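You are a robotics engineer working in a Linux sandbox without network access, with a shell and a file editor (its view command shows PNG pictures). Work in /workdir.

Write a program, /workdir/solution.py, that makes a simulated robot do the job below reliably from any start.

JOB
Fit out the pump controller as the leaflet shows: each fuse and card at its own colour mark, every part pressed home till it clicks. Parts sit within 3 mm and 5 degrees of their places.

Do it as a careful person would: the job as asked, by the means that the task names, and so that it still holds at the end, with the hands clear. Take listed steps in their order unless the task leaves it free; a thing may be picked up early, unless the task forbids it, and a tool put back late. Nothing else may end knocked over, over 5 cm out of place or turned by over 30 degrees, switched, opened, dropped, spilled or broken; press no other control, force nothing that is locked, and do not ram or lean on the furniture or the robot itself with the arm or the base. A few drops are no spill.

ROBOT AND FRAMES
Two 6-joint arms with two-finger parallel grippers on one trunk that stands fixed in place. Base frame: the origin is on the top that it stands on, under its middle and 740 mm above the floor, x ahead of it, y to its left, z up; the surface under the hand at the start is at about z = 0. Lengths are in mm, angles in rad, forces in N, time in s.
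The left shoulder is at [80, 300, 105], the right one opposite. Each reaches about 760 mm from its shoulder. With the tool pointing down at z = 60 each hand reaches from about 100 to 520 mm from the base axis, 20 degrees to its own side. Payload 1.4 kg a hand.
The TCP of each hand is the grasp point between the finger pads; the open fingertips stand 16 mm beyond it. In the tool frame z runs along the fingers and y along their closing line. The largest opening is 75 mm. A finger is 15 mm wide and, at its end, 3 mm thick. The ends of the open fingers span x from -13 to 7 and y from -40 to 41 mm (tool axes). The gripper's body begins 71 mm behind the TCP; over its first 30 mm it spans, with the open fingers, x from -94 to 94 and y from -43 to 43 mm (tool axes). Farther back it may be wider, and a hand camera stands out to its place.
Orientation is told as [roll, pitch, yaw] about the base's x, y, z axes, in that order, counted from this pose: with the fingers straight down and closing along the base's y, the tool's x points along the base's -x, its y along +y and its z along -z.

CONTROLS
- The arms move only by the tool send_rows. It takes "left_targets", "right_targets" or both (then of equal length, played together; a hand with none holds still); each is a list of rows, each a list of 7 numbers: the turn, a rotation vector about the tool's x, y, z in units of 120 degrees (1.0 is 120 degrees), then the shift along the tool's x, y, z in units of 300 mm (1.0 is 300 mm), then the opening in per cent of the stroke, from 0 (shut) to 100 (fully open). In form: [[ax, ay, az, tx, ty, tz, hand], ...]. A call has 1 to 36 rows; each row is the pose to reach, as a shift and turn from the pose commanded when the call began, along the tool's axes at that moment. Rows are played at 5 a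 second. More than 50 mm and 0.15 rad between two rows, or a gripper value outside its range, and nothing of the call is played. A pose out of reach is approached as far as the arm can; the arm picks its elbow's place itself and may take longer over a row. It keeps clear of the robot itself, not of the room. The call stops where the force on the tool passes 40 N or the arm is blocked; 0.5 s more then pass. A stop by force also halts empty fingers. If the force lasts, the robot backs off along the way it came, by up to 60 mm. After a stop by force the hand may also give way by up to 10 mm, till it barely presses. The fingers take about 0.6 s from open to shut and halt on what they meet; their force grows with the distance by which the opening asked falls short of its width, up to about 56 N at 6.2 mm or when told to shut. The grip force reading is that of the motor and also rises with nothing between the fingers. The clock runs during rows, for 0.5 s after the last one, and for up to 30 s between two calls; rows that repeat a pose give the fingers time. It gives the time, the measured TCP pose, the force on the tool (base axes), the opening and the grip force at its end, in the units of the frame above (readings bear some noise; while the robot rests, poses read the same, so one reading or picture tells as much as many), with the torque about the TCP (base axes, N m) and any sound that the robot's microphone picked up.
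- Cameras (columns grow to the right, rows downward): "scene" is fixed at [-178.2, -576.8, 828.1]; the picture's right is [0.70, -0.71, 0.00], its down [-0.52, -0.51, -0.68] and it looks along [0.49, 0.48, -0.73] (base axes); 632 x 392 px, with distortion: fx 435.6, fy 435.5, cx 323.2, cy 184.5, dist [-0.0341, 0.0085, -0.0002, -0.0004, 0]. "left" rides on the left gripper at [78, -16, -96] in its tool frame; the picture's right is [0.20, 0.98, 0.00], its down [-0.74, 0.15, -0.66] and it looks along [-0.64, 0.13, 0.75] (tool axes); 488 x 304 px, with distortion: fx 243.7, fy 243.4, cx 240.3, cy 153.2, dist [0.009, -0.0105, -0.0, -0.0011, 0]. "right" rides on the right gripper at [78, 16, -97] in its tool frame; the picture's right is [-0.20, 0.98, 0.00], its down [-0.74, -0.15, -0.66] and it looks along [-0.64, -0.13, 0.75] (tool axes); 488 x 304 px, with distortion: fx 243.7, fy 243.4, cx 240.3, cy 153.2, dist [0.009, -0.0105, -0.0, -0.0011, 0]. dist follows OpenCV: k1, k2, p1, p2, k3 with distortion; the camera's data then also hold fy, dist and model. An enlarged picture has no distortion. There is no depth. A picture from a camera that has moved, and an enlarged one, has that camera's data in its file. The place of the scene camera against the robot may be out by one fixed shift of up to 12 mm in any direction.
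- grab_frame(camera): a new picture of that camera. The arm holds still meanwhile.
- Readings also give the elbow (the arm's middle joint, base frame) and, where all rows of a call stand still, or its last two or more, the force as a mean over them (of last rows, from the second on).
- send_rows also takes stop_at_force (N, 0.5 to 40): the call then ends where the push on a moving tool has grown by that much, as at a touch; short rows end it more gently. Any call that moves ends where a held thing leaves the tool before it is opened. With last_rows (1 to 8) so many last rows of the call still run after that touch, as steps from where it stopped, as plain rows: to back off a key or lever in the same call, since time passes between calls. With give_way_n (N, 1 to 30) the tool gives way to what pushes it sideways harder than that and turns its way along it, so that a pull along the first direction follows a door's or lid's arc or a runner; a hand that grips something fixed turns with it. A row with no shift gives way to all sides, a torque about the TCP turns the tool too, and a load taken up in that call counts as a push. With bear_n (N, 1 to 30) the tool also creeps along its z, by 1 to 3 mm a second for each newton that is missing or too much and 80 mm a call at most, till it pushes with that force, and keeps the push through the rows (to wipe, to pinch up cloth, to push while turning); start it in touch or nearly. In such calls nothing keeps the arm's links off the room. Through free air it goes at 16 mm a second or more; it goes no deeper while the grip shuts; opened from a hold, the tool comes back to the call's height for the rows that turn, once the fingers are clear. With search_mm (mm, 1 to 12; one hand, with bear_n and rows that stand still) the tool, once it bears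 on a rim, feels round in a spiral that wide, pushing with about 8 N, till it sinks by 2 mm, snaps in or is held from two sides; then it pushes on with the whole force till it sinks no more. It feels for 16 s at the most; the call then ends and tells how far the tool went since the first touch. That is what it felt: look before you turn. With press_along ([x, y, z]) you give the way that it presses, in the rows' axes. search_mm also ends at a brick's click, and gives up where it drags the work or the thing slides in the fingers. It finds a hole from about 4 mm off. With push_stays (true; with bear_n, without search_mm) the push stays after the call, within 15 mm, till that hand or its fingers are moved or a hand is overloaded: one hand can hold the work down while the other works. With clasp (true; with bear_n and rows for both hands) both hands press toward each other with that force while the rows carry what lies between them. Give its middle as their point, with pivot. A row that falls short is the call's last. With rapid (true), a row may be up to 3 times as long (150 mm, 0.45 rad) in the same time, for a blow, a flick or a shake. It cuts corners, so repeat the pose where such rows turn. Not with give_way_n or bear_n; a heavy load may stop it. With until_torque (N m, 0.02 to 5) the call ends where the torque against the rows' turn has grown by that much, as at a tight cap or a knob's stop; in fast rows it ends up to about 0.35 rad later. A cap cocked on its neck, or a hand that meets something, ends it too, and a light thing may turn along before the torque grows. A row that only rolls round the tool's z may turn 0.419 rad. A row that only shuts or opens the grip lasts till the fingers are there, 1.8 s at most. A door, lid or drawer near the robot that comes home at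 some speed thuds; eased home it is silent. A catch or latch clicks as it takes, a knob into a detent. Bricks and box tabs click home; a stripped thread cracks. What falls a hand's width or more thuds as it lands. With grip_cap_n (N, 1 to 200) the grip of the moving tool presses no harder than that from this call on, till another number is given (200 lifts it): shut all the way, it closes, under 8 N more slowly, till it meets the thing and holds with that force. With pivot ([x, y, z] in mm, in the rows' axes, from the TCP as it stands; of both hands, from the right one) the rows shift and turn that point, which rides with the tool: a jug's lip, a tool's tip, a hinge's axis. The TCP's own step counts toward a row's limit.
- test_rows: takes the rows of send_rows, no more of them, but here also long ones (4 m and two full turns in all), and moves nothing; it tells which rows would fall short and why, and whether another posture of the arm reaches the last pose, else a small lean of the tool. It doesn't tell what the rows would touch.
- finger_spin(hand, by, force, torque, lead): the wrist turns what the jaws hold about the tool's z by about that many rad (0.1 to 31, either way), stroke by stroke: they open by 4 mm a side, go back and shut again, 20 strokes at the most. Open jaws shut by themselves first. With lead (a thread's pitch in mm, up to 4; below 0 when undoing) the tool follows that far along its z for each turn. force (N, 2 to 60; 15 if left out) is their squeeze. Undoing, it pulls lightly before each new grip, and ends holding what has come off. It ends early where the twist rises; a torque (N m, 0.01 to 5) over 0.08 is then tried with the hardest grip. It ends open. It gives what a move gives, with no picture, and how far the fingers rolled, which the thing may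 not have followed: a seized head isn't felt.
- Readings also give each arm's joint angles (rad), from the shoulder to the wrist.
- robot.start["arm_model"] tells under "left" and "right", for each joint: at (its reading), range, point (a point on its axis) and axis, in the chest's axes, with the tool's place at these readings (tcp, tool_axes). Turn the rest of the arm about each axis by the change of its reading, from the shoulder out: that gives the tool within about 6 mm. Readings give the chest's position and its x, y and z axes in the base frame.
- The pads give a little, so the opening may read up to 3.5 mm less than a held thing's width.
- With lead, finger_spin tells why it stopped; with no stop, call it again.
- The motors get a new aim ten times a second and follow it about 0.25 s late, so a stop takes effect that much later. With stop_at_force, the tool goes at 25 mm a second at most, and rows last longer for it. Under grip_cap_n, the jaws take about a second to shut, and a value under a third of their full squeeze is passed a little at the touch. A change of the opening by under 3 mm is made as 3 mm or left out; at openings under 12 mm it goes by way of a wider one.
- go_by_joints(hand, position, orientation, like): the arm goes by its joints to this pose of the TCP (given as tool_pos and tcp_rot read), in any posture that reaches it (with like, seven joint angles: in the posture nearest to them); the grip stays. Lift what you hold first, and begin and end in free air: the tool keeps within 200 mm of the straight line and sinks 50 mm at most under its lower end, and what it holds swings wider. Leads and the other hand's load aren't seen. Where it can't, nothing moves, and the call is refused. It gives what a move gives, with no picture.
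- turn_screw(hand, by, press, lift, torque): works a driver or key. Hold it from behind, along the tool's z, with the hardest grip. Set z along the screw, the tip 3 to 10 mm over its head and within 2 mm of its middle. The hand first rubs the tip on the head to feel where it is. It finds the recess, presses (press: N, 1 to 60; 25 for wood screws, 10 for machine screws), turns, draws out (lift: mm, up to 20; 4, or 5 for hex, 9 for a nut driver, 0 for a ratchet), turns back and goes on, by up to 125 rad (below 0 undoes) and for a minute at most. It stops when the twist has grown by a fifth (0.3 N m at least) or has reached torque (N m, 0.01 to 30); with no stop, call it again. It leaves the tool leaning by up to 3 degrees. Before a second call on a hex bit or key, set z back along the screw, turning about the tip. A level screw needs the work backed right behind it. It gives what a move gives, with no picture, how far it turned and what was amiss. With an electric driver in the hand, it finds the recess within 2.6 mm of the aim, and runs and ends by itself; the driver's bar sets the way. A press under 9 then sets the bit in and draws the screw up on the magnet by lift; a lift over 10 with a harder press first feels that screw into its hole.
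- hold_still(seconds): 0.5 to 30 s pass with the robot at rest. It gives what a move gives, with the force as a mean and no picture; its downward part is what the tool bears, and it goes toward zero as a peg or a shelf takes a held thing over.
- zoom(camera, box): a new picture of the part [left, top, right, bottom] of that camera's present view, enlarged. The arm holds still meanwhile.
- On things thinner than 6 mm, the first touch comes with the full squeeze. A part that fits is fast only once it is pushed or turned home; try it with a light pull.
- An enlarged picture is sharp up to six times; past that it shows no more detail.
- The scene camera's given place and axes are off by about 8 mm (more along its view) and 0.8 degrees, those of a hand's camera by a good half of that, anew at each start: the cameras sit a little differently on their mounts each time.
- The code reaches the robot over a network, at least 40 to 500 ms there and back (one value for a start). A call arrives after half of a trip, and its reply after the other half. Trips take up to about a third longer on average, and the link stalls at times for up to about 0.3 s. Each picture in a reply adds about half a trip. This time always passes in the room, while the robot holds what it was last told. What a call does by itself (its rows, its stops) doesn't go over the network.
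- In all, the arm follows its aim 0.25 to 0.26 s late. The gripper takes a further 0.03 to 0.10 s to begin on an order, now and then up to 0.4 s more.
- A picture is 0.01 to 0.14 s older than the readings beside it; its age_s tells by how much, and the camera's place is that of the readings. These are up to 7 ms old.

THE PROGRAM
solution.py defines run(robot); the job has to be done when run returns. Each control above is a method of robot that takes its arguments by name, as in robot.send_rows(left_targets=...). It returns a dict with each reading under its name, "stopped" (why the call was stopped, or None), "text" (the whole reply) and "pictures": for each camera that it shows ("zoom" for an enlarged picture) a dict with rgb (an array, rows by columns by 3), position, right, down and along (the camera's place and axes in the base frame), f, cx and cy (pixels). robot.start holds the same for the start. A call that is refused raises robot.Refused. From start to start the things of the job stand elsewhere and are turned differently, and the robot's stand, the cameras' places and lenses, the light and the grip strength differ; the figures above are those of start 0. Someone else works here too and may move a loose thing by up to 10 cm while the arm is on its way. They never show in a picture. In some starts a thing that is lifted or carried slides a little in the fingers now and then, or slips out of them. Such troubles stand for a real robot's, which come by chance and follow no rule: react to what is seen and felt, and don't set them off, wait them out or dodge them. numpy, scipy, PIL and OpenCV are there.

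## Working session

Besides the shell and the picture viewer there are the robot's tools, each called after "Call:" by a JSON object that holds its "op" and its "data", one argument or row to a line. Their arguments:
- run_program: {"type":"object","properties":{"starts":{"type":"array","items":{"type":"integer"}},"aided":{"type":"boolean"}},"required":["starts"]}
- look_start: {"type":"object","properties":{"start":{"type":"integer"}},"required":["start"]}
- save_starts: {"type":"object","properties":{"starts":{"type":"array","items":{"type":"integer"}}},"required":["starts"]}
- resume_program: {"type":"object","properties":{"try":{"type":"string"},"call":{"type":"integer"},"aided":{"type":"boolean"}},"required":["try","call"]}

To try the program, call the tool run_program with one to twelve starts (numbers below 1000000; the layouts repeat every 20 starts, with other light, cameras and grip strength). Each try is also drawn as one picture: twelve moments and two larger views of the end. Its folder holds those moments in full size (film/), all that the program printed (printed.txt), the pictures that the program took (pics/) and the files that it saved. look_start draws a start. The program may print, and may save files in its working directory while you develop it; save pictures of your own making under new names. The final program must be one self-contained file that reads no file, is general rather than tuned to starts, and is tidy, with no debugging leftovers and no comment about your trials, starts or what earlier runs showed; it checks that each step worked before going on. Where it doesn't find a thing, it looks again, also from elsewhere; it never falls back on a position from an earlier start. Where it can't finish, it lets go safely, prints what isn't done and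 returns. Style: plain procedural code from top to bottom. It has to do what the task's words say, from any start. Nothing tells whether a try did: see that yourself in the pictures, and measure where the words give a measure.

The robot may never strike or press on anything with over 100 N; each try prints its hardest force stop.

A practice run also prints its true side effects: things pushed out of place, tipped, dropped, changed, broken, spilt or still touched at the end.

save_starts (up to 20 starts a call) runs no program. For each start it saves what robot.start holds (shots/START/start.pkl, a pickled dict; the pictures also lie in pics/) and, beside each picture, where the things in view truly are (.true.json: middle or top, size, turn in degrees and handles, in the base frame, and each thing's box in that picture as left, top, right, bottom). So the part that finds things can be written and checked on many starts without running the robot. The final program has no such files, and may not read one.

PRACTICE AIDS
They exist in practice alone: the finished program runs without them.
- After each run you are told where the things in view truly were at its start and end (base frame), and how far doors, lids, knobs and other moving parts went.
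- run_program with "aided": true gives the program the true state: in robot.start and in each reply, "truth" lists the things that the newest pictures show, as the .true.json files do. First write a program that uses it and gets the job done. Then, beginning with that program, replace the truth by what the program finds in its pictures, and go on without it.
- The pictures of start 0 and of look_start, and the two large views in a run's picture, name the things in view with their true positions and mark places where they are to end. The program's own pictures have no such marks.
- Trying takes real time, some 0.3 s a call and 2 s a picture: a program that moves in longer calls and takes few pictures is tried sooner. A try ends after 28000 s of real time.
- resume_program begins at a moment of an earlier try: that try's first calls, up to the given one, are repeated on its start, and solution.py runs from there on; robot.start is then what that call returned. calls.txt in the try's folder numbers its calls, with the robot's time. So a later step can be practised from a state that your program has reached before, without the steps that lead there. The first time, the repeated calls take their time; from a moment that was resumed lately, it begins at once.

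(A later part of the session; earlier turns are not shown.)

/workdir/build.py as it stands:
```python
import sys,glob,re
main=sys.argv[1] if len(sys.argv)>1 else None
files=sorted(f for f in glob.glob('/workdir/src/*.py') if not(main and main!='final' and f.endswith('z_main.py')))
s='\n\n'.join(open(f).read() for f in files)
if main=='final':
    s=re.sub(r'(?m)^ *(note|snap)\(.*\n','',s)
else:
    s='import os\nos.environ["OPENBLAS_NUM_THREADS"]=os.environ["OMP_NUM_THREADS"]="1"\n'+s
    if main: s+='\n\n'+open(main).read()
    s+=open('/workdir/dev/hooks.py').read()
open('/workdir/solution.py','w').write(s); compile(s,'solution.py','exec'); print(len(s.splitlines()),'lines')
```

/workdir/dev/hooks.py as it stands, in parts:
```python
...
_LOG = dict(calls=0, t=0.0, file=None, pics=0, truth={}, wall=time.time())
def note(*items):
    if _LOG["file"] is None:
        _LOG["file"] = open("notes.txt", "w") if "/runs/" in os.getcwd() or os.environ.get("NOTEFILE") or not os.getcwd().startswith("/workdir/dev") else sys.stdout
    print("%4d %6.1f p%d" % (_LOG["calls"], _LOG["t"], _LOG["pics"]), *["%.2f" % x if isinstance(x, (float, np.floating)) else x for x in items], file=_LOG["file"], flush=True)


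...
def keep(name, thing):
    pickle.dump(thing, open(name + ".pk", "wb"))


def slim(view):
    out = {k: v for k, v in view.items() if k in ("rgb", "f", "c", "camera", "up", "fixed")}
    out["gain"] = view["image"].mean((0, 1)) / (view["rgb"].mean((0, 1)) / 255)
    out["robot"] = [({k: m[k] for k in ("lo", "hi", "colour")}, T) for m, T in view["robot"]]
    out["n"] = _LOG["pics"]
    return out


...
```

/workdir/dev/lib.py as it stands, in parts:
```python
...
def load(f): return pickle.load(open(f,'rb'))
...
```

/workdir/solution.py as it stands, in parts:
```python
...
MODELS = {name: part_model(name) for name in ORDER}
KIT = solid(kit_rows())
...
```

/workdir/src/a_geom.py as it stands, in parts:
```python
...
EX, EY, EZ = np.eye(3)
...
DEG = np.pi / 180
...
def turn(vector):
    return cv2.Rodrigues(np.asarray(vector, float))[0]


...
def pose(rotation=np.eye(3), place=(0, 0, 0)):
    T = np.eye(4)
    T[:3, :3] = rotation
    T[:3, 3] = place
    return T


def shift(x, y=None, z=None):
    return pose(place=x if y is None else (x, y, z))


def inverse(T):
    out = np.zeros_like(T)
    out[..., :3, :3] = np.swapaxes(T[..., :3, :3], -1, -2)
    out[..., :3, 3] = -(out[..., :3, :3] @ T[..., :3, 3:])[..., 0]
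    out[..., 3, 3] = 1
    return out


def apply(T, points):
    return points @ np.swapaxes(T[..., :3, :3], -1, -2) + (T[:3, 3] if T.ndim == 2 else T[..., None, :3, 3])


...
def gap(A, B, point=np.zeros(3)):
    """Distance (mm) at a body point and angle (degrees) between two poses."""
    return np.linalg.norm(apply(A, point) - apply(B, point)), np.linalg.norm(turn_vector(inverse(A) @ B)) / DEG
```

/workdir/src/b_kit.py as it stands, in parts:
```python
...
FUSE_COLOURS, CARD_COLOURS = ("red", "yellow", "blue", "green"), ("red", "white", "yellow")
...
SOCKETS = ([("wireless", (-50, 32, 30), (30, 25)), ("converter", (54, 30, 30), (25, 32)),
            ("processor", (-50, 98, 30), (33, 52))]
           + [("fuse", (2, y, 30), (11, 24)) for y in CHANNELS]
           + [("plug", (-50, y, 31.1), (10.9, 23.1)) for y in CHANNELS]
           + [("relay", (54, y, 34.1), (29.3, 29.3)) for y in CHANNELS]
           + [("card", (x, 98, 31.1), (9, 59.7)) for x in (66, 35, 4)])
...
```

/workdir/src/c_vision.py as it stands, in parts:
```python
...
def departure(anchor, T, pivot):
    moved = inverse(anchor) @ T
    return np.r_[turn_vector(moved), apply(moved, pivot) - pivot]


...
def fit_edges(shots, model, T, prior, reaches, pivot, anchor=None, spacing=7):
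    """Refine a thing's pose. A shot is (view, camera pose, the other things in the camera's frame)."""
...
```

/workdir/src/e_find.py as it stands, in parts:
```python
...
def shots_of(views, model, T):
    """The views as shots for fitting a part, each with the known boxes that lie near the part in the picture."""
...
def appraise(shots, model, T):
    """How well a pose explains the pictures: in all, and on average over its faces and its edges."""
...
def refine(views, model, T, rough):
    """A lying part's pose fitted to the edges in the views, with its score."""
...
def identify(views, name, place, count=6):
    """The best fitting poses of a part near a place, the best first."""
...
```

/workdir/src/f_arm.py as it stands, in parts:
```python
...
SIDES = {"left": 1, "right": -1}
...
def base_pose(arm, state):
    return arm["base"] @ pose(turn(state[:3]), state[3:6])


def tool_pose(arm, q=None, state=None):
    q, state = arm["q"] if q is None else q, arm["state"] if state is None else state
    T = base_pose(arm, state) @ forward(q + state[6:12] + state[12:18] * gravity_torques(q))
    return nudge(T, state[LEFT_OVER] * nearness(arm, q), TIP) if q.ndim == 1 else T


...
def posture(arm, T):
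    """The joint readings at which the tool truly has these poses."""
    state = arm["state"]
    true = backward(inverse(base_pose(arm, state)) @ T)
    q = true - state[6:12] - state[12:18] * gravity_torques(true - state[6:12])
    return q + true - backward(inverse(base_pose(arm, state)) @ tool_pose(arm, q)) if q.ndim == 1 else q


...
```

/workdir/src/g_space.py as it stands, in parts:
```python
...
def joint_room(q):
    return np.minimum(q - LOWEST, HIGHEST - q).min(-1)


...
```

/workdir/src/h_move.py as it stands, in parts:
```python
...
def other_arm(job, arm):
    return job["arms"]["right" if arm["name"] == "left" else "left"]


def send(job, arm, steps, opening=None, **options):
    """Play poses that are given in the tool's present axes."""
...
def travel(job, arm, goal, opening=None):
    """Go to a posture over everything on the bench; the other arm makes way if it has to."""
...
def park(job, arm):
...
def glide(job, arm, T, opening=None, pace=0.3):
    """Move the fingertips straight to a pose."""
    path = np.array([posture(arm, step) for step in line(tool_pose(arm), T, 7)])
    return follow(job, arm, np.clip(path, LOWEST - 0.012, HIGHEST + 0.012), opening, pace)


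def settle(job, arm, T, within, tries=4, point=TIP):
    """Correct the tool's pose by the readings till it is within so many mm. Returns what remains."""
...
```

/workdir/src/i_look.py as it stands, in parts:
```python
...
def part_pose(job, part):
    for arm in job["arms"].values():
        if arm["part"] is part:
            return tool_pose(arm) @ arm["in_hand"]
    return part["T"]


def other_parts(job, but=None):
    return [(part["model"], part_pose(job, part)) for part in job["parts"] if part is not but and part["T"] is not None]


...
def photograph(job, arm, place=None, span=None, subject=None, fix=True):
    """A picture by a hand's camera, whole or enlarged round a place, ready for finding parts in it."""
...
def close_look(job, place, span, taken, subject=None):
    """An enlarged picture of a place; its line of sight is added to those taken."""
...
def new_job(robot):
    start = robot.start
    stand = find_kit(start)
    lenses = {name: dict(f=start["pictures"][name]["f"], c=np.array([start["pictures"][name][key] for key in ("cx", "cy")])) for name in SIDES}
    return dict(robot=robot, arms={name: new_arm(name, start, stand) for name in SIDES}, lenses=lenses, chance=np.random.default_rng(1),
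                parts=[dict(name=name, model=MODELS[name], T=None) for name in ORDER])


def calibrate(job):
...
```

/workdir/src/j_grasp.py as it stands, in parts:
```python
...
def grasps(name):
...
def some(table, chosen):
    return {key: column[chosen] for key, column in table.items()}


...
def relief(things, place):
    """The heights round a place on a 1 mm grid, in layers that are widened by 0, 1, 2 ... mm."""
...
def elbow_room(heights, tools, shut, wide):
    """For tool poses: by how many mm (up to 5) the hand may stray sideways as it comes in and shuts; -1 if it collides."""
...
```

```bash
cd /workdir && cat > dev/x2.py <<'EOF'
def seat_of(name, k=0):
    kind = name.split()[-1]
    if kind == "cooler": return seat_of("processor") @ shift(0, CHIP[1], 10.9)
    if kind == "fuse": k = FUSE_COLOURS.index(name.split()[0])
    if kind == "card": k = CARD_COLOURS.index(name.split()[0])
    return shift([top for each, top, _ in SOCKETS if each == kind][k])


def in_hand_fit(job, arm, loose):
    part = arm["part"]; model = part["model"]; T = part_pose(job, part)
    view = photograph(job, arm, apply(T, model["middle"]), np.linalg.norm(model["size"]) * 1.05 + 6, part, False)
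    R = np.kron(np.eye(2), arm["in_hand"][:3, :3])
    prior = R.T @ np.diag(1 / np.array([1.2 * DEG, 3 * loose * DEG, 1.2 * DEG, loose, 0.6, loose]) ** 2) @ R
    shots = shots_of([view], model, T); scale = view["f"] / 130
    fit = fit_edges(shots, model, T, prior, [int(2 + scale * r) for r in (1.5, 1, .6, .4, .25)], model["middle"], spacing=8)
    new = inverse(tool_pose(arm)) @ fit["T"]
    d = R @ departure(arm["in_hand"], new, model["middle"])
    note("in hand", fit["support"], fit["count"], d[:3] / DEG, d[3:], appraise(shots, model, fit["T"]))
    arm["in_hand"] = new
    _LOG.setdefault("hand", []).append((part["name"], slim(view), fit["T"]))


def try_part(job, name, P, k, off, mode):
    part = [p for p in job["parts"] if p["name"] == name and p["T"] is None][0]; model = part["model"]
    span = np.linalg.norm(model["size"]) * 1.2 + 25
    view = close_look(job, P, span, [])
    fit = identify([view], name, P)[0]; part["T"] = fit["T"]; note("found", name, fit["colour"], fit["support"], fit["T"][2, :3])
    seat = seat_of(name, k); g = grasps(name); g = some(g, g["T"][:, 2, 2] < -.99)
    things = [(KIT, np.eye(4))] + other_parts(job, part); best = None
    room = elbow_room(relief(things, P), part["T"] @ g["T"], g["width"], g["width"] + 9)
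    room2 = elbow_room(relief(things, seat[:3, 3]), seat @ g["T"], g["width"], g["width"] + 5)
    for arm in job["arms"].values():
        for twin in model["twins"]:
            ok = np.minimum(joint_room(posture(arm, part["T"] @ g["T"])), joint_room(posture(arm, shift(0, 0, 25) @ seat @ twin @ g["T"])))
            score = np.where((ok > .03) & (room > 1) & (room2 > 1), g["firm"] + .05 * (room + room2) - .05 * np.linalg.norm(g["contact"][:, :2], axis=1) - .3 * (g["width"] > 33), -9)
            if best is None or score.max() > best[0]: best = score.max(), arm, some(g, score.argmax()), twin
    if best[0] < -5: note("no grasp"); return
    _, arm, g, twin = best; seat = seat @ twin; G = g["T"].astype(float)
    note("grasp", arm["name"], best[0], g["width"], g["firm"], G[:3, 3], G[:3, 1])
    park(job, other_arm(job, arm))
    travel(job, arm, posture(arm, part["T"] @ G @ shift(0, 0, -40)), g["width"] + 9)
    view = photograph(job, arm, apply(part["T"], model["middle"]), span + 40, part)
    fit = refine([view], model, part["T"], False); note("again", fit["colour"], fit["support"], gap(fit["T"], part["T"])); part["T"] = fit["T"]
    goal = part["T"] @ G
    glide(job, arm, goal @ shift(0, 0, -float(16 + np.ptp(np.r_[G[2, 3] - 16, model["hi"][:, 2].max()]) - 12)))
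    glide(job, arm, goal); note("at grasp", settle(job, arm, goal, .8, 2))
    arm["in_hand"] = inverse(tool_pose(arm)) @ part["T"]
    r = send(job, arm, [np.eye(4)] * 2, 0); note("shut", arm["width"], r[arm["name"] + "_gripper_force"], r["text"][-200:])
    r = send(job, arm, [np.eye(4)] * 2, 0); note("shut", arm["width"], r[arm["name"] + "_gripper_force"])
    arm["in_hand"] = shift(0, -apply(arm["in_hand"], g["contact"])[1], 0) @ arm["in_hand"]; arm["part"] = part
    glide(job, arm, shift(0, 0, 30) @ tool_pose(arm), pace=.2)
    in_hand_fit(job, arm, 1.5)
    length = -model["lo"][:, 2].min()
    travel(job, arm, posture(arm, shift(0, 0, length + 14) @ seat @ inverse(arm["in_hand"])))
    photograph(job, arm, seat[:3, 3], 130, part); in_hand_fit(job, arm, 1.0)
    target = seat @ pose(turn(off[2] * DEG * EZ), (off[0], off[1], length + 3))
    glide(job, arm, target @ inverse(arm["in_hand"]))
    photograph(job, arm, seat[:3, 3], 90, part)
    def where(tag, r=None):
        d = departure(seat, part_pose(job, part), -length * EZ)
        note(tag, "rot", d[:3] / DEG, "pos", d[3:], *([r[arm["name"] + "_contact_force"], arm["width"], repr(r["text"][:r["text"].find("time_s")]), r["stopped"]] if r else []))
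    where("hover")
    tip = apply(arm["in_hand"], -length * EZ)
    note("settled", settle(job, arm, target @ inverse(arm["in_hand"]), .45, 6, tip)); where("hover")
    keep("job_%d" % _LOG["calls"], dict(arms=job["arms"], parts=job["parts"], lenses=job["lenses"], arm=arm["name"], seat=seat))
    def rows(steps, **k):
        return send(job, arm, steps, **k)
    down = arm["in_hand"][:3, :3] @ -EZ
    if mode == "plain":
        for n in range(7):
            r = rows([shift(down * (2 + n * 1.5) * s) for s in (.33, .66, 1, 1)]); where("push", r)
    if mode == "bear":
        for f in (5, 12, 20, 30):
            r = rows([np.eye(4)] * 12, bear_n=f, press_along=down.tolist()); where("bear %d" % f, r)
    if mode == "search":
        r = rows([np.eye(4)] * 5, bear_n=25, search_mm=3, press_along=down.tolist()); where("search", r)
    print(r["text"])
    photograph(job, arm, seat[:3, 3], 90, part); where("seen"); in_hand_fit(job, arm, 1.0); where("seen")
    part["T"] = part_pose(job, part)
    r = send(job, arm, [np.eye(4)] * 4, g["width"] + 6); where("open", r); arm["part"] = None
    glide(job, arm, shift(0, 0, 35) @ tool_pose(arm))
    view = photograph(job, arm, seat[:3, 3], span + 20, part)
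    fit = refine([view], model, part["T"], False); d = departure(seat, fit["T"], np.zeros(3)); part["T"] = fit["T"]
    note("RESULT", name, mode, off, fit["support"], d[:3] / DEG, d[3:]); _LOG["hand"].append((name, slim(view), fit["T"])); keep("hand", _LOG["hand"])


def run(robot):
    job = new_job(robot)
    calibrate(job)
    ym = np.mean([300 * SIDES[a["name"]] - base_pose(a, a["state"])[1, 3] for a in job["arms"].values()]); ym = round(ym / 50) * 50
    start = int(os.getcwd().split("start")[-1].split("/")[0]) if "start" in os.getcwd() else 0
    note("cwd", os.getcwd(), "ymat", ym)
    mode = ("bear", "search", "plain")[start // 20 % 3]; off = (0, 0, 0) if start < 60 else (1, .5, 0)
    done = set()
    for (n, c), t in sorted(_LOG["truth"].items(), key=lambda k: "cooler" in k[0][0]):
        name = [k for k in MODELS if all(w in n for w in k.split())]
        if name and t["tilt"] < 10 and name[0] not in done:
            done.add(name[0])
            try: try_part(job, name[0], np.array(c) - (330, ym, 0), 0, off, mode)
            except Exception: note(traceback.format_exc())
EOF
python build.py dev/x2.py; grep -c . runs/010_start2/notes.txt; head -3 runs/010_start2/notes.txt; ls runs/010_start2; python - <<'EOF'
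import pickle
f=open('/workdir/runs/010_start2/log.pk','rb'); s=pickle.load(f); n,k,r=pickle.load(f); print(r['text'][:1500]); print(list(r))
EOF
```

```text
1606 lines
108
   8    8.7 p3 mount left 0.64 [-0.   -0.   -0.    1.71 -1.68 -4.04]
  10   15.8 p4 fix left True 0.64 1389 59.24 [-1.98 -1.98 -0.61] [-1.72 -4.62  7.9 ]
  13   27.0 p5 fix left True 0.65 956 22.03 [-0.19 -0.77  0.72] [ 0.1   1.47 -0.3 ]
arms.pk
arms2.pk
calls.txt
close.pk
film
film.png
log.pk
notes.txt
pics
printed.txt
solution.py
sweep.pk
time_s: 2.3
left_tool_pos: [200.6, 343.2, 120.6]
left_tcp_rot: [0.002, -0.068, 0.291]
left_contact_force: [1.3, 0.6, 1.6]
left_torque: [0.0, 0.08, -0.07]
left_width: 75.0
left_gripper_force: 0.0
left_joint angles: [-0.295, -0.377, 0.0, 2.136, 1.314, 1.571, -0.003]
left_elbow: [-14.1, 278.0, 351.0]
right_tool_pos: [395.9, -297.6, 123.1]
right_tcp_rot: [0.002, 0.035, -0.002]
right_contact_force: [-0.6, -0.1, 0.1]
right_torque: [-0.02, -0.03, 0.01]
right_width: 75.0
right_gripper_force: 0.1
right_joint angles: [0.005, 0.459, 0.0, 1.272, 1.445, 1.569, 0.007]
right_elbow: [196.9, -299.2, 341.9]
left joints allow a turn about the tool's z of: [2.269, -2.269]
chest position: [0.1, 0.0, 105.0]
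chest axes: [[1.0, 0.0, 0.0], [0.0, 1.0, 0.0], [0.0, 0.0, 1.0]]
['stopped', 'text', 'time_s', 'left_tool_pos', 'left_tcp_rot', 'left_contact_force', 'left_torque', 'left_width', 'left_gripper_force', 'left_joint angles', 'left_elbow', 'right_tool_pos', 'right_tcp_rot', 'right_contact_force', 'right_torque', 'right_width', 'right_gripper_force', 'right_joint angles', 'right_elbow', "left joints allow a turn about the tool's z of", 'chest position', 'chest axes', 'truth', 'pictures']
```

```bash
cd /workdir && python - <<'EOF'
s=open('dev/x2.py').read()
a=s.index('    start = int(os.getcwd()'); b=s.index('    done = set()')
s=s[:a]+'''    h = int(robot.start["pictures"]["scene"]["rgb"].sum()) % 3; note("cwd", os.getcwd(), "ymat", ym)
'''+s[b:]
s=s.replace('''            try: try_part(job, name[0], np.array(c) - (330, ym, 0), 0, off, mode)''','''            try: try_part(job, name[0], np.array(c) - (330, ym, 0), 0, (0, 0, 0), ("bear", "search", "plain")[(h + len(done)) % 3])''')
s=s.replace('''repr(r["text"][:r["text"].find("time_s")])''','''[l for l in r["text"].splitlines() if not l.startswith(("left", "right", "chest", "time_s", "truth"))], {k: v for k, v in r.items() if not k.startswith(("left", "right", "chest", "time_s", "truth", "text", "pictures", "stopped"))}''').replace('    print(r["text"])\n','')
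open('dev/x2.py','w').write(s)
EOF
python build.py dev/x2.py
```

```text
1603 lines
```

Call:
{"op": "run_program", "data": {
  "starts": [7,8,17,5,27,18],
  "aided": true
}}

```text
start 7: the program ran to its end; ended at 294 s after 172 calls; force stops 1, the hardest at 40 N; side effects: none; picture: runs/011_start7/film.png
truly, at the start (base frame, mm): converter module middle [419.0, 322.0, 18.0], turned -46.0 degrees; wireless module middle [175.0, 263.0, 8.0], turned -174.0 degrees; processor module middle [512.0, 297.0, 17.0], turned -45.0 degrees; red blade fuse middle [345.0, -322.0, 11.0], turned 100.0 degrees; yellow blade fuse middle [325.0, -242.0, 20.0], turned -90.0 degrees; blue blade fuse middle [356.0, -424.0, 11.0], turned -42.0 degrees; green blade fuse middle [330.0, -267.0, 11.0], turned 53.0 degrees; terminal plug middle [159.0, -178.0, 7.0], turned -29.0 degrees; terminal plug middle [224.0, -317.0, 15.0], turned -89.0 degrees; terminal plug middle [373.0, -482.0, 7.0], turned 21.0 degrees; terminal plug middle [316.0, -500.0, 7.0], turned 160.0 degrees; cube relay middle [511.0, -209.0, 21.0], turned 155.0 degrees; cube relay middle [446.0, -297.0, 21.0], turned -142.0 degrees; cube relay middle [511.0, -290.0, 21.0], turned -122.0 degrees; cube relay middle [464.0, -343.0, 21.0], turned 82.0 degrees; red output card middle [331.0, 172.0, 32.0], turned -90.0 degrees
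truly, at the end (base frame, mm): converter module middle [418.0, 323.0, 18.0], turned -39.0 degrees; wireless module middle [447.0, 313.0, 16.0], turned 141.0 degrees; processor module middle [498.0, 251.0, 17.0], turned -45.0 degrees; finned cooler middle [160.0, 318.0, 9.0], turned 59.0 degrees; red blade fuse middle [345.0, -322.0, 11.0], turned 100.0 degrees; yellow blade fuse middle [332.0, -100.0, 34.0], turned -90.0 degrees; green blade fuse middle [330.0, -267.0, 11.0], turned 53.0 degrees; terminal plug middle [159.0, -178.0, 7.0], turned -29.0 degrees; terminal plug middle [224.0, -317.0, 15.0], turned -89.0 degrees; terminal plug middle [316.0, -500.0, 7.0], turned 160.0 degrees; cube relay middle [511.0, -209.0, 21.0], turned 155.0 degrees; cube relay middle [446.0, -297.0, 21.0], turned -142.0 degrees; cube relay middle [511.0, -290.0, 21.0], turned -123.0 degrees; cube relay middle [464.0, -343.0, 21.0], turned 88.0 degrees; red output card middle [210.0, 366.0, 8.0], turned -68.0 degrees; white sensor card middle [259.0, 240.0, 16.0], turned 11.0 degrees

start 8: the program ran to its end; ended at 209 s after 121 calls; force stops 0; side effects: ctl cpu is still touched; picture: runs/011_start8/film.png
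truly, at the start (base frame, mm): converter module middle [479.0, 263.0, 18.0], turned -74.0 degrees; wireless module middle [205.0, 289.0, 11.0], turned 24.0 degrees; processor module middle [483.0, 210.0, 17.0], turned -177.0 degrees; finned cooler middle [321.0, 272.0, 20.0], turned -90.0 degrees; red blade fuse middle [343.0, -411.0, 11.0], turned -89.0 degrees; yellow blade fuse middle [345.0, -244.0, 11.0], turned -36.0 degrees; blue blade fuse middle [379.0, -504.0, 3.0], turned 48.0 degrees; green blade fuse middle [235.0, -363.0, 11.0], turned 119.0 degrees; terminal plug middle [301.0, -238.0, 15.0], turned 28.0 degrees; terminal plug middle [179.0, -402.0, 7.0], turned -103.0 degrees; terminal plug middle [174.0, -357.0, 7.0], turned 103.0 degrees; terminal plug middle [172.0, -306.0, 7.0], turned 124.0 degrees; cube relay middle [456.0, -71.0, 21.0], turned -178.0 degrees; cube relay middle [395.0, -298.0, 29.0], turned -90.0 degrees; cube relay middle [444.0, -328.0, 21.0], turned -132.0 degrees; cube relay middle [452.0, -278.0, 21.0], turned 173.0 degrees
truly, at the end (base frame, mm): converter module middle [384.0, -20.0, 34.0], turned -90.0 degrees; wireless module middle [205.0, 289.0, 11.0], turned 24.0 degrees; processor module middle [277.0, 46.0, 51.0], turned -90.0 degrees; finned cooler middle [321.0, 272.0, 20.0], turned -91.0 degrees; red blade fuse middle [343.0, -411.0, 11.0], turned -89.0 degrees; yellow blade fuse middle [345.0, -244.0, 11.0], turned -36.0 degrees; blue blade fuse middle [379.0, -504.0, 3.0], turned 48.0 degrees; green blade fuse middle [235.0, -363.0, 11.0], turned 119.0 degrees; terminal plug middle [301.0, -238.0, 15.0], turned 28.0 degrees; terminal plug middle [179.0, -402.0, 7.0], turned -103.0 degrees; terminal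 plug middle [174.0, -357.0, 7.0], turned 103.0 degrees; terminal plug middle [172.0, -306.0, 7.0], turned 124.0 degrees; cube relay middle [456.0, -71.0, 21.0], turned -177.0 degrees; cube relay middle [395.0, -298.0, 29.0], turned -90.0 degrees; cube relay middle [444.0, -328.0, 21.0], turned -133.0 degrees; cube relay middle [452.0, -279.0, 21.0], turned 174.0 degrees

start 17: the program ran to its end; ended at 310 s after 187 calls; force stops 0; side effects: ctl fuse green is still touched; ctl cooler is still touched; picture: runs/011_start17/film.png
truly, at the start (base frame, mm): converter module middle [390.0, 359.0, 10.0], turned 38.0 degrees; wireless module middle [161.0, 262.0, 8.0], turned -171.0 degrees; processor module middle [535.0, 214.0, 17.0], turned 32.0 degrees; finned cooler middle [318.0, 327.0, 19.0], turned -148.0 degrees; red blade fuse middle [293.0, -327.0, 11.0], turned -152.0 degrees; yellow blade fuse middle [325.0, -242.0, 20.0], turned -90.0 degrees; green blade fuse middle [325.0, -298.0, 20.0], turned -90.0 degrees; terminal plug middle [179.0, -235.0, 7.0], turned 23.0 degrees; terminal plug middle [158.0, -274.0, 7.0], turned 117.0 degrees; terminal plug middle [375.0, -454.0, 7.0], turned -59.0 degrees; cube relay middle [478.0, -253.0, 21.0], turned -139.0 degrees; cube relay middle [395.0, -298.0, 29.0], turned -90.0 degrees; cube relay middle [510.0, -299.0, 21.0], turned -177.0 degrees; cube relay middle [447.0, -329.0, 21.0], turned -145.0 degrees; red output card middle [281.0, 155.0, 19.0], turned 11.0 degrees; white sensor card middle [125.0, 41.0, 4.0], turned 106.0 degrees
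truly, at the end (base frame, mm): converter module middle [390.0, 359.0, 10.0], turned 38.0 degrees; wireless module middle [161.0, 262.0, 8.0], turned -171.0 degrees; processor module middle [242.0, 43.0, 23.0], turned -88.0 degrees; finned cooler middle [284.0, 45.0, 41.0], turned 89.0 degrees; red blade fuse middle [293.0, -327.0, 11.0], turned -152.0 degrees; yellow blade fuse middle [331.0, -219.0, 18.0], turned -98.0 degrees; blue blade fuse middle [294.0, -474.0, 3.0], turned -171.0 degrees; green blade fuse middle [207.0, -339.0, 105.0], turned 163.0 degrees; terminal plug middle [179.0, -235.0, 7.0], turned 23.0 degrees; terminal plug middle [158.0, -274.0, 7.0], turned 117.0 degrees; terminal plug middle [164.0, -332.0, 7.0], turned 121.0 degrees; cube relay middle [478.0, -254.0, 21.0], turned -140.0 degrees; cube relay middle [395.0, -298.0, 29.0], turned -90.0 degrees; cube relay middle [510.0, -299.0, 21.0], turned -176.0 degrees; cube relay middle [448.0, -329.0, 21.0], turned -146.0 degrees; red output card middle [282.0, 155.0, 19.0], turned 11.0 degrees

start 5: the program ran to its end; ended at 226 s after 154 calls; force stops 1, the hardest at 40 N; side effects: ctl cpu is still touched; picture: runs/011_start5/film.png
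truly, at the start (base frame, mm): converter module middle [468.0, 350.0, 19.0], turned -139.0 degrees; wireless module middle [176.0, 302.0, 8.0], turned -122.0 degrees; processor module middle [437.0, 230.0, 17.0], turned -91.0 degrees; finned cooler middle [213.0, 395.0, 14.0], turned -99.0 degrees; red blade fuse middle [319.0, -277.0, 11.0], turned 81.0 degrees; yellow blade fuse middle [365.0, -209.0, 11.0], turned -120.0 degrees; blue blade fuse middle [298.0, -476.0, 3.0], turned -134.0 degrees; green blade fuse middle [280.0, -240.0, 11.0], turned 170.0 degrees; terminal plug middle [165.0, -215.0, 7.0], turned 129.0 degrees; terminal plug middle [198.0, -231.0, 11.0], turned -176.0 degrees; terminal plug middle [219.0, -297.0, 15.0], turned 169.0 degrees; cube relay middle [502.0, -77.0, 21.0], turned 154.0 degrees; cube relay middle [449.0, -297.0, 21.0], turned 126.0 degrees; cube relay middle [459.0, -230.0, 21.0], turned -164.0 degrees; cube relay middle [395.0, -358.0, 29.0], turned -90.0 degrees; red output card middle [331.0, 222.0, 32.0], turned -90.0 degrees
truly, at the end (base frame, mm): converter module middle [444.0, 34.0, 21.0], turned -90.0 degrees; wireless module middle [176.0, 302.0, 8.0], turned -122.0 degrees; processor module middle [396.0, 90.0, 67.0], turned 90.0 degrees; finned cooler middle [213.0, 395.0, 14.0], turned -98.0 degrees; red blade fuse middle [319.0, -277.0, 11.0], turned 81.0 degrees; yellow blade fuse middle [365.0, -209.0, 11.0], turned -120.0 degrees; blue blade fuse middle [298.0, -476.0, 3.0], turned -134.0 degrees; green blade fuse middle [280.0, -240.0, 11.0], turned 170.0 degrees; terminal plug middle [165.0, -215.0, 7.0], turned 129.0 degrees; terminal plug middle [213.0, -436.0, 7.0], turned -35.0 degrees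; terminal plug middle [198.0, -227.0, 10.0], turned -175.0 degrees; terminal plug middle [219.0, -296.0, 15.0], turned 169.0 degrees; cube relay middle [502.0, -77.0, 21.0], turned 151.0 degrees; cube relay middle [449.0, -297.0, 21.0], turned 119.0 degrees; cube relay middle [459.0, -230.0, 21.0], turned -162.0 degrees; cube relay middle [395.0, -358.0, 29.0], turned -90.0 degrees

start 27: the program ran to its end; ended at 291 s after 188 calls; force stops 1, the hardest at 40 N; side effects: ctl cpu is still touched; picture: runs/011_start27/film.png
truly, at the start (base frame, mm): converter module middle [419.0, 322.0, 18.0], turned -46.0 degrees; wireless module middle [175.0, 263.0, 8.0], turned -174.0 degrees; processor module middle [512.0, 297.0, 17.0], turned -45.0 degrees; finned cooler middle [156.0, 321.0, 11.0], turned 60.0 degrees; red blade fuse middle [345.0, -322.0, 11.0], turned 100.0 degrees; blue blade fuse middle [356.0, -424.0, 11.0], turned -42.0 degrees; green blade fuse middle [330.0, -267.0, 11.0], turned 53.0 degrees; terminal plug middle [159.0, -178.0, 7.0], turned -29.0 degrees; terminal plug middle [224.0, -317.0, 15.0], turned -89.0 degrees; terminal plug middle [373.0, -482.0, 7.0], turned 21.0 degrees; terminal plug middle [316.0, -500.0, 7.0], turned 160.0 degrees; cube relay middle [511.0, -209.0, 21.0], turned 155.0 degrees; cube relay middle [446.0, -297.0, 21.0], turned -142.0 degrees; cube relay middle [511.0, -290.0, 21.0], turned -122.0 degrees; cube relay middle [464.0, -343.0, 21.0], turned 82.0 degrees; red output card middle [331.0, 172.0, 32.0], turned -90.0 degrees
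truly, at the end (base frame, mm): converter module middle [425.0, 325.0, 18.0], turned -45.0 degrees; wireless module middle [454.0, 305.0, 21.0], turned -129.0 degrees; processor module middle [284.0, 53.0, 33.0], turned -91.0 degrees; finned cooler middle [156.0, 321.0, 11.0], turned 60.0 degrees; red blade fuse middle [345.0, -318.0, 11.0], turned 99.0 degrees; blue blade fuse middle [356.0, -421.0, 11.0], turned -43.0 degrees; green blade fuse middle [331.0, -263.0, 11.0], turned 52.0 degrees; terminal plug middle [225.0, -313.0, 15.0], turned -90.0 degrees; terminal plug middle [373.0, -482.0, 7.0], turned 21.0 degrees; terminal plug middle [316.0, -500.0, 7.0], turned 160.0 degrees; cube relay middle [513.0, -207.0, 21.0], turned 161.0 degrees; cube relay middle [447.0, -294.0, 21.0], turned -165.0 degrees; cube relay middle [512.0, -288.0, 21.0], turned -161.0 degrees; cube relay middle [465.0, -341.0, 21.0], turned 164.0 degrees; red output card middle [422.0, 51.0, 24.0], turned -90.0 degrees; white sensor card middle [263.0, 244.0, 16.0], turned 10.0 degrees

start 18: the program ran to its end; ended at 265 s after 158 calls; force stops 0; side effects: ctl fuse yellow is still touched; picture: runs/011_start18/film.png
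truly, at the start (base frame, mm): converter module middle [411.0, 224.0, 18.0], turned 42.0 degrees; wireless module middle [179.0, 220.0, 8.0], turned -13.0 degrees; processor module middle [454.0, 105.0, 17.0], turned 150.0 degrees; finned cooler middle [278.0, 213.0, 19.0], turned -2.0 degrees; red blade fuse middle [288.0, -457.0, 11.0], turned -42.0 degrees; yellow blade fuse middle [325.0, -342.0, 20.0], turned -90.0 degrees; blue blade fuse middle [139.0, -564.0, 3.0], turned -46.0 degrees; green blade fuse middle [253.0, -376.0, 11.0], turned -70.0 degrees; terminal plug middle [207.0, -323.0, 14.0], turned -137.0 degrees; terminal plug middle [355.0, -401.0, 15.0], turned 7.0 degrees; terminal plug middle [305.0, -564.0, 7.0], turned -75.0 degrees; terminal plug middle [210.0, -395.0, 15.0], turned 52.0 degrees; cube relay middle [520.0, -313.0, 21.0], turned -134.0 degrees; cube relay middle [395.0, -398.0, 29.0], turned -90.0 degrees; cube relay middle [448.0, -420.0, 21.0], turned 172.0 degrees; cube relay middle [395.0, -508.0, 29.0], turned -90.0 degrees
truly, at the end (base frame, mm): converter module middle [411.0, 224.0, 18.0], turned 42.0 degrees; processor module middle [280.0, -52.0, 33.0], turned -90.0 degrees; finned cooler middle [280.0, -54.0, 46.0], turned -90.0 degrees; red blade fuse middle [288.0, -457.0, 11.0], turned -42.0 degrees; yellow blade fuse middle [203.0, -345.0, 105.0], turned 164.0 degrees; blue blade fuse middle [139.0, -564.0, 3.0], turned -46.0 degrees; green blade fuse middle [253.0, -376.0, 11.0], turned -70.0 degrees; terminal plug middle [206.0, -323.0, 14.0], turned -140.0 degrees; terminal plug middle [355.0, -401.0, 15.0], turned 7.0 degrees; terminal plug middle [305.0, -564.0, 7.0], turned -75.0 degrees; terminal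 plug middle [210.0, -395.0, 15.0], turned 52.0 degrees; cube relay middle [520.0, -314.0, 21.0], turned -139.0 degrees; cube relay middle [448.0, -420.0, 21.0], turned 173.0 degrees; cube relay middle [395.0, -508.0, 29.0], turned -90.0 degrees; red output card middle [214.0, 75.0, 12.0], turned -17.0 degrees; white sensor card middle [101.0, 80.0, 4.0], turned -162.0 degrees
```

```bash
cd /workdir; cut -c1-260 runs/011_start7/notes.txt | grep -v " fix " | head -90
```

```text
   8    9.2 p3 mount left 0.68 [-0.01 -0.    0.   -2.03 -1.24 -2.6 ]
  21   33.6 p9 mount right 0.63 [-0.   -0.    0.01  3.15  3.93 -6.94]
  28   60.9 p12 cwd /workdir/runs/011_start7 ymat -50
  30   64.2 p13 found converter 2.57 0.65 [-0.   -0.02  1.  ]
  30   64.2 p13 no grasp
  32   68.0 p14 found wireless 0.98 0.56 [-0.   -0.01  1.  ]
  32   68.0 p14 grasp left 1.17 14.80 0.68 [ 1.   0.  21.1] [0. 1. 0.]
  34   71.9 p15 again 1.27 0.51 (np.float64(0.9801062895521029), np.float64(2.5065133533110178))
  38   77.1 p15 at grasp 0.81
  39   78.4 p15 shut 19.00 51.70 ]
right_elbow: [-14.9, -277.0, 350.1]
left joints allow a turn about the tool's z of: [0.698, -0.349]
chest position: [0.1, -0.0, 105.0]
chest axes: [[1.0, 0.0, 0.0], [0.0, 1.0, 0.0], [0.0, 0.0, 1.0]]
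  40   79.4 p15 shut 19.00 52.40
  42   81.2 p16 in hand 0.45 106 [ 0.85 -0.45 -0.04] [0.08 0.12 0.88] {'score': np.float64(28146.84340044817), 'colour': np.float64(1.1055947029099573), 'support': np.float64(0.49004598359504803)}
  45   85.2 p18 in hand 0.49 102 [-0.05  0.62 -0.35] [ 0.2   0.03 -0.58] {'score': np.float64(46660.014435832476), 'colour': np.float64(2.14325195649361), 'support': np.float64(0.5373978816504871)}
  47   87.2 p19 hover rot [0.06 0.14 0.09] pos [ 0.38 -0.01 11.26]
  48   88.7 p19 settled 0.43
  48   88.7 p19 hover rot [ 0.06  0.14 -0.03] pos [-0.41 -0.08  9.95]
  49   91.7 p19 bear 5 rot [-0.45 -0.36 -0.05] pos [-0.19  0.41  5.18] [-0.4, 1.3, 4.7] 13.80 [] {} None
  50   94.8 p19 bear 12 rot [-1.37 -0.59 -0.07] pos [-0.22 -0.05  3.54] [1.6, -1.1, 12.2] 13.80 [] {} None
  51   97.8 p19 bear 20 rot [-2.05 -0.7   0.14] pos [-0.16 -0.76 -1.73] [3.1, -0.1, 18.4] 13.80 ['heard: snap'] {'heard': 'snap'} None
  52  100.8 p19 bear 30 rot [-3.15 -0.7   0.11] pos [-1.21 -0.41 -4.34] [0.8, 3.3, 28.1] 13.80 [] {} None
  53  100.8 p20 seen rot [-3.15 -0.7   0.1 ] pos [-1.22 -0.42 -4.34]
  54  100.8 p21 in hand 0.58 77 [-0.71 -0.71  0.87] [-0.55 -0.09  0.46] {'score': np.float64(27830.173013105566), 'colour': np.float64(1.535286403243329), 'support': np.float64(0.6208425431093202)}
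  54  100.8 p21 seen rot [-2.44 -1.42 -0.75] pos [-0.56 -0.44 -4.8 ]
  55  103.3 p21 open rot [-3.51 -1.14 -0.88] pos [-0.6  -4.01 -4.17] [0.3, 3.3, 27.7] 20.80 [] {} None
  57  104.9 p22 RESULT wireless bear (0, 0, 0) 0.30 [-1.83 -1.19 -0.76] [-1.   -0.04 -4.73]
  59  112.1 p23 found processor 2.37 0.56 [0.   0.03 1.  ]
  59  112.1 p23 grasp left 1.40 22.00 0.96 [ 0.   -0.93 19.89] [1. 0. 0.]
  61  119.4 p24 again 2.67 0.61 (np.float64(0.435239154121116), np.float64(1.3482838232182095))
  65  125.1 p24 at grasp 3.52
  66  126.3 p24 shut 0.00 39.80 ]
right_elbow: [-14.9, -277.0, 350.1]
left joints allow a turn about the tool's z of: [1.222, -2.793]
chest position: [0.1, -0.0, 105.0]
chest axes: [[1.0, 0.0, 0.0], [0.0, 1.0, 0.0], [0.0, 0.0, 1.0]]
  67  127.4 p24 shut 0.00 39.90
  69  129.2 p25 in hand 0.08 182 [-0.02  0.35 -0.03] [-0.04 -0.16  0.08] {'score': np.float64(-54719.38831702532), 'colour': np.float64(-2.5828797137406445), 'support': np.float64(0.09110924234414274)}
  72  132.7 p27 in hand 0.13 182 [-0.11  0.33 -0.19] [ 0.03 -0.81 -0.35] {'score': np.float64(-38387.064320601094), 'colour': np.float64(-1.8460794182393947), 'support': np.float64(0.14680340844959466)}
  74  134.5 p28 hover rot [ 0.02 -0.03 -0.12] pos [ 0.24 -1.36 11.78]
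  80  141.1 p28 settled 1.99
  80  141.1 p28 hover rot [-0.09  0.02  0.17] pos [-1.4   0.08 11.4 ]
  81  159.6 p28 search rot [ 0.03 -0.15 -0.52] pos [ 0.72 -1.1  -5.8 ] [-0.4, -1.1, 10.7] 0.00 ['the left tool went since the first touch: [0.3, -0.1, 0.0]'] {'the left tool went since the first touch': [0.3, -0.1, 0.0]} None
  82  159.6 p29 seen rot [-0.01 -0.18 -0.43] pos [ 0.77 -0.51 -5.45]
  83  159.6 p30 in hand 0.24 118 [ 0.29 -1.21 -0.06] [ 0.39 -0.51  0.61] {'score': np.float64(-5712.730016802209), 'colour': np.float64(-0.6112796728310175), 'support': np.float64(0.190176709249099)}
  83  159.6 p30 seen rot [-1.22  0.12 -0.38] pos [ 0.22 -0.31 -6.06]
  84  162.6 p30 open rot [-1.06  0.34 -0.09] pos [-0.8   0.9  -4.55] [0.2, 0.5, -1.3] 28.10 [] {} None
  86  164.3 p31 RESULT processor search (0, 0, 0) 0.24 [-8.28  1.74 -0.41] [-0.42 -1.59 -6.45]
  88  166.6 p32 found yellow fuse 1.57 0.55 [-0.01 -0.    1.  ]
  88  166.6 p32 grasp right 1.41 5.05 0.93 [ 0.   -1.53 16.6 ] [-1. -0. -0.]
  91  176.5 p33 again 1.81 0.63 (np.float64(0.6069040158478207), np.float64(1.7245809357639148))
  93  179.6 p33 at grasp 0.60
  94  180.8 p33 shut 4.20 52.10 ]
right_elbow: [92.1, -288.1, 369.1]
right joints allow a turn about the tool's z of: [3.491, -0.873]
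chest position: [0.1, -0.0, 105.0]
chest axes: [[1.0, 0.0, 0.0], [0.0, 1.0, 0.0], [0.0, 0.0, 1.0]]
  95  181.8 p33 shut 4.20 51.50
  97  183.7 p34 in hand 0.46 11 [-0.04  0.58  0.01] [-0.15  0.02 -0.12] {'score': np.float64(4550.933575456676), 'colour': np.float64(2.299388651907243), 'support': np.float64(0.4948185780567044)}
 100  186.0 p36 in hand 0.37 11 [ 0.01  0.04 -0.03] [ 0.03 -0.05 -0.  ] {'score': np.float64(4877.936787415076), 'colour': np.float64(2.545015494876303), 'support': np.float64(0.41874040479068725)}
 102  188.2 p37 hover rot [-0.12 -0.18  0.22] pos [ 1.25 -0.77  8.46]
 105  191.7 p37 settled 0.40
 105  191.7 p37 hover rot [0.06 0.08 0.05] pos [-0.25  0.27 10.25]
 106  193.1 p37 push rot [0.05 0.08 0.17] pos [-0.43  0.95  9.84] [0.4, -0.2, 0.5] 4.20 [] {} None
 107  194.5 p37 push rot [ 0.22 -0.09  0.16] pos [0.25 1.59 7.59] [0.4, 0.5, 1.3] 4.20 [] {} None
 108  196.0 p37 push rot [ 0.21 -0.21  0.16] pos [0.32 1.77 5.78] [0.6, 0.0, 3.0] 4.20 [] {} None
 109  197.4 p37 push rot [ 0.32 -0.39  0.15] pos [0.2  1.5  4.65] [0.8, 0.1, 5.5] 4.20 [] {} None
 110  198.9 p37 push rot [ 0.2  -0.5   0.03] pos [0.37 0.45 2.27] [0.6, 1.9, 7.8] 4.20 [] {} None
 111  200.3 p37 push rot [-0.06 -1.02 -0.08] pos [ 0.66  0.3  -1.43] [-0.4, 1.3, 12.7] 4.20 ['heard: snap'] {'heard': 'snap'} None
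 112  201.8 p37 push rot [-0.14 -1.31 -0.09] pos [ 0.8   0.25 -2.14] [0.1, 1.8, 18.3] 4.20 [] {} None
 113  201.8 p38 seen rot [-0.14 -1.31 -0.09] pos [ 0.78  0.25 -2.15]
 114  201.8 p39 in hand 0.73 7 [-0.02 -0.69 -0.02] [ 0.32 -0.08  0.19] {'score': np.float64(4091.674701545788), 'colour': np.float64(2.3422992120723465), 'support': np.float64(0.6184847310243189)}
 114  201.8 p39 seen rot [ 0.55 -1.29 -0.06] pos [ 0.86  0.05 -2.33]
 115  204.0 p39 open rot [ 0.59 -1.89  0.15] pos [ 4.24  0.02 -2.38] [-0.6, 0.2, 17.5] 11.20 [] {} None
 117  205.7 p40 RESULT yellow fuse plain (0, 0, 0) 0.44 [-0.9  -0.03 -1.81] [ 0.84  0.98 -2.05]
 119  208.2 p41 found red card 2.74 0.69 [ 0.01 -0.01  1.  ]
 119  208.2 p41 grasp left 1.37 10.90 0.92 [ 0.    7.07 26.7 ] [1. 0. 0.]
 122  218.2 p42 again 2.59 0.45 (np.float64(1.8353531692604503), np.float64(3.0833635365759986))
 125  222.5 p42 at grasp 0.78
 126  223.7 p42 shut 10.40 51.80 ]
right_elbow: [-11.1, -279.0, 352.1]
left joints allow a turn about the tool's z of: [1.047, -3.316]
chest position: [0.1, -0.0, 105.0]
chest axes: [[1.0, 0.0, 0.0], [0.0, 1.0, 0.0], [0.0, 0.0, 1.0]]
 127  224.8 p42 shut 10.40 51.90
 129  226.6 p43 in hand 0.42 41 [ 0.22 -1.28  0.37] [-0.28  0.14 -0.03] {'score': np.float64(12657.443266040862), 'colour': np.float64(2.258254783535548), 'support': np.float64(0.40602070004047525)}
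 132  228.9 p45 in hand 0.42 41 [-0.03 -0.07 -0.04] [0.05 0.01 0.07] {'score': np.float64(12442.341703131655), 'colour': np.float64(2.0889612858846998), 'support': np.float64(0.4101586397704314)}
 134  230.8 p46 hover rot [-0.1  -0.33  0.2 ] pos [ 0.16 -0.95 10.08]
```

```bash
cd /workdir && cut -c1-260 runs/011_start18/notes.txt | grep -v " fix " | head -70
```

```text
   8    9.2 p3 mount left 0.63 [-0.   -0.01 -0.01  0.15  4.67 -1.62]
  21   40.5 p9 mount right 0.58 [ 0.   -0.    0.01  1.03  1.33  0.55]
  28   65.4 p12 cwd /workdir/runs/011_start18 ymat -150
  29   67.8 p12 STOPPED stopped in row 8 (left hand): the arm was blocked; the commanded pose is now the measured one
  30   69.1 p12 STOPPED stopped in row 4 (left hand): the arm was blocked (forearm on something outside); the commanded pose is now the measured one
  31   70.3 p12 STOPPED stopped in row 3 (left hand): the arm was blocked (forearm on something outside); the commanded pose is now the measured one
  31   70.3 p12 Traceback (most recent call last):
  File "solution.py", line 1544, in run
    try: try_part(job, name[0], np.array(c) - (330, ym, 0), 0, (0, 0, 0), ("bear", "search", "plain")[(h + len(done)) % 3])
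         ~~~~~~~~^^^^^^^^^^^^^^^^^^^^^^^^^^^^^^^^^^^^^^^^^^^^^^^^^^^^^^^^^^^^^^^^^^^^^^^^^^^^^^^^^^^^^^^^^^^^^^^^^^^^^^^^^^
  File "solution.py", line 1475, in try_part
    fit = identify([view], name, P)[0]; part["T"] = fit["T"]; note("found", name, fit["colour"], fit["support"], fit["T"][2, :3])
          ~~~~~~~~^^^^^^^^^^^^^^^^^
  File "solution.py", line 662, in identify
    fits = [refine(views, model, T, True) for _, T in rough_poses(views[0], name, place, count)]
                                                      ~~~~~~~~~~~^^^^^^^^^^^^^^^^^^^^^^^^^^^^^^
  File "solution.py", line 535, in rough_poses
    model, camera = MODELS[name], view["camera"]
                                  ~~~~^^^^^^^^^^
TypeError: 'NoneType' object is not subscriptable

  33   72.7 p13 found wireless 0.51 0.41 [-0.02  0.02  1.  ]
  33   72.7 p13 grasp left 1.17 14.80 0.69 [-1.   0.  21.1] [-0. -1. -0.]
  35   77.2 p14 again 0.88 0.42 (np.float64(1.499853311662318), np.float64(3.303803335988042))
  39   82.8 p14 at grasp 1.46
  40   84.1 p14 shut 19.10 50.80 -14.8, -275.9, 349.9]
left joints allow a turn about the tool's z of: [0.873, -0.524]
chest position: [-0.1, 0.1, 105.0]
chest axes: [[1.0, 0.0, 0.0], [0.0, 1.0, 0.0], [0.0, 0.0, 1.0]]
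stops so far: 3
  41   85.2 p14 shut 19.10 50.80
  43   87.1 p15 in hand 0.17 105 [ 0.17  0.82 -0.25] [-0.21 -0.02 -0.15] {'score': np.float64(6147.55524135546), 'colour': np.float64(0.34981666868534445), 'support': np.float64(0.1894072887257068)}
  46   91.1 p17 in hand 0.19 104 [-0.02  0.41  0.06] [ 0.03 -0.14  0.04] {'score': np.float64(10451.827391995519), 'colour': np.float64(0.5146719025381182), 'support': np.float64(0.22236161592738143)}
  48   93.2 p18 hover rot [-0.12 -0.09 -0.29] pos [-0.89 -2.38 11.28]
  54  100.2 p18 settled 1.43
  54  100.2 p18 hover rot [-0.01  0.19  0.01] pos [-0.4   0.35 11.32]
  55  118.5 p18 search rot [-5.21 -6.72  1.3 ] pos [-1.04 -3.8   6.63] [2.2, -0.9, 10.5] 19.10 ['the left tool went since the first touch: [-0.2, 0.1, 0.3]', 'stops so far: 3'] {'the left tool went since the first touch': [-0.2, 0.1, 0.3], 'stops so far': 3} N
  56  118.5 p19 seen rot [-5.22 -6.72  1.3 ] pos [-1.03 -3.8   6.63]
  57  118.5 p20 in hand 0.24 101 [ 0.49 -0.64  0.03] [ 0.71  0.6  -0.03] {'score': np.float64(12310.094440164612), 'colour': np.float64(0.5211791421292649), 'support': np.float64(0.26837443930931465)}
  57  118.5 p20 seen rot [-4.73 -6.08  1.26] pos [-0.41 -4.32  6.77]
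  58  121.4 p20 open rot [-5.07 -3.95  0.87] pos [-8.98 -7.94 -1.82] [0.6, 0.1, 7.1] 21.80 ['stops so far: 3'] {'stops so far': 3} None
  60  123.1 p21 RESULT wireless search (0, 0, 0) 0.17 [-4.23 -5.67  5.13] [-1.14 -3.1   6.77]
  62  126.1 p22 found processor 2.55 0.50 [0.01 0.03 1.  ]
  62  126.1 p22 grasp left 0.86 38.00 0.74 [ 1.   -1.6  22.89] [0. 1. 0.]
  64  129.8 p23 again 2.06 0.33 (np.float64(1.0694222445345962), np.float64(2.1455423755552543))
  68  135.7 p23 at grasp 0.79
  69  137.0 p23 shut 37.00 51.40 -14.8, -275.9, 349.9]
left joints allow a turn about the tool's z of: [0.349, -3.665]
chest position: [-0.1, 0.1, 105.0]
chest axes: [[1.0, 0.0, 0.0], [0.0, 1.0, 0.0], [0.0, 0.0, 1.0]]
stops so far: 3
  70  138.1 p23 shut 37.00 51.00
  72  140.0 p24 in hand 0.52 238 [-1.12  0.11  0.38] [-1.66  0.49  1.18] {'score': np.float64(69532.97727248064), 'colour': np.float64(2.508136397643158), 'support': np.float64(0.5316429140417787)}
  75  145.2 p26 in hand 0.54 242 [-0.39  0.07 -0.2 ] [-0.04  0.05  0.1 ] {'score': np.float64(61394.68501201676), 'colour': np.float64(1.978230018040948), 'support': np.float64(0.5530904889877194)}
  77  147.4 p27 hover rot [0.19 0.06 0.24] pos [-0.05 -0.    9.64]
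  77  147.4 p27 settled 0.41
  77  147.4 p27 hover rot [0.19 0.06 0.24] pos [-0.05 -0.    9.64]
  78  149.5 p27 push rot [ 0.13 -0.06  0.23] pos [ 0.22 -0.43  8.94] [0.8, -1.0, 1.1] 37.00 ['stops so far: 3'] {'stops so far': 3} None
  79  151.0 p27 push rot [ 0.02 -0.06  0.12] pos [-0.15 -0.69  6.93] [1.7, -2.3, 0.8] 37.00 ['stops so far: 3'] {'stops so far': 3} None
  80  152.6 p27 push rot [-0.15 -0.11  0.12] pos [-0.31 -0.79  5.93] [1.7, -2.2, 4.2] 37.00 ['stops so far: 3'] {'stops so far': 3} None
  81  154.1 p27 push rot [-0.55 -0.46  0.11] pos [-0.51 -1.21  5.43] [3.4, -3.1, 5.7] 37.00 ['stops so far: 3'] {'stops so far': 3} None
  82  155.6 p27 push rot [-0.77 -0.57  0.11] pos [-0.34 -1.13  4.43] [1.3, -1.4, 7.2] 37.00 ['stops so far: 3'] {'stops so far': 3} None
  83  157.2 p27 push rot [-1.29 -0.57  0.11] pos [-0.73 -1.22  3.92] [2.3, -1.2, 12.0] 37.00 ['stops so far: 3'] {'stops so far': 3} None
  84  158.7 p27 push rot [-1.86 -0.85  0.1 ] pos [-0.68 -1.53  3.13] [1.8, 0.3, 15.6] 37.00 ['stops so far: 3'] {'stops so far': 3} None
  85  158.7 p28 seen rot [-1.86 -0.85  0.1 ] pos [-0.69 -1.53  3.12]
  86  158.7 p29 in hand 0.60 180 [-0.06 -0.77 -0.19] [-0.13 -0.02 -0.  ] {'score': np.float64(41777.17374449191), 'colour': np.float64(1.1451924379848186), 'support': np.float64(0.613237442702363)}
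  86  158.7 p29 seen rot [-1.81 -1.61  0.32] pos [-0.45 -1.54  3.13]
  87  161.6 p29 open rot [-1.98 -1.62  0.44] pos [-0.06 -1.23  4.74] [0.5, -1.3, 0.4] 43.90 ['stops so far: 3'] {'stops so far': 3} None
  89  163.3 p30 RESULT processor plain (0, 0, 0) 0.32 [-1.7   5.78  0.7 ] [-2.36 -0.53  4.82]
  91  166.2 p31 found yellow fuse 1.80 0.60 [0.07 0.02 1.  ]
```

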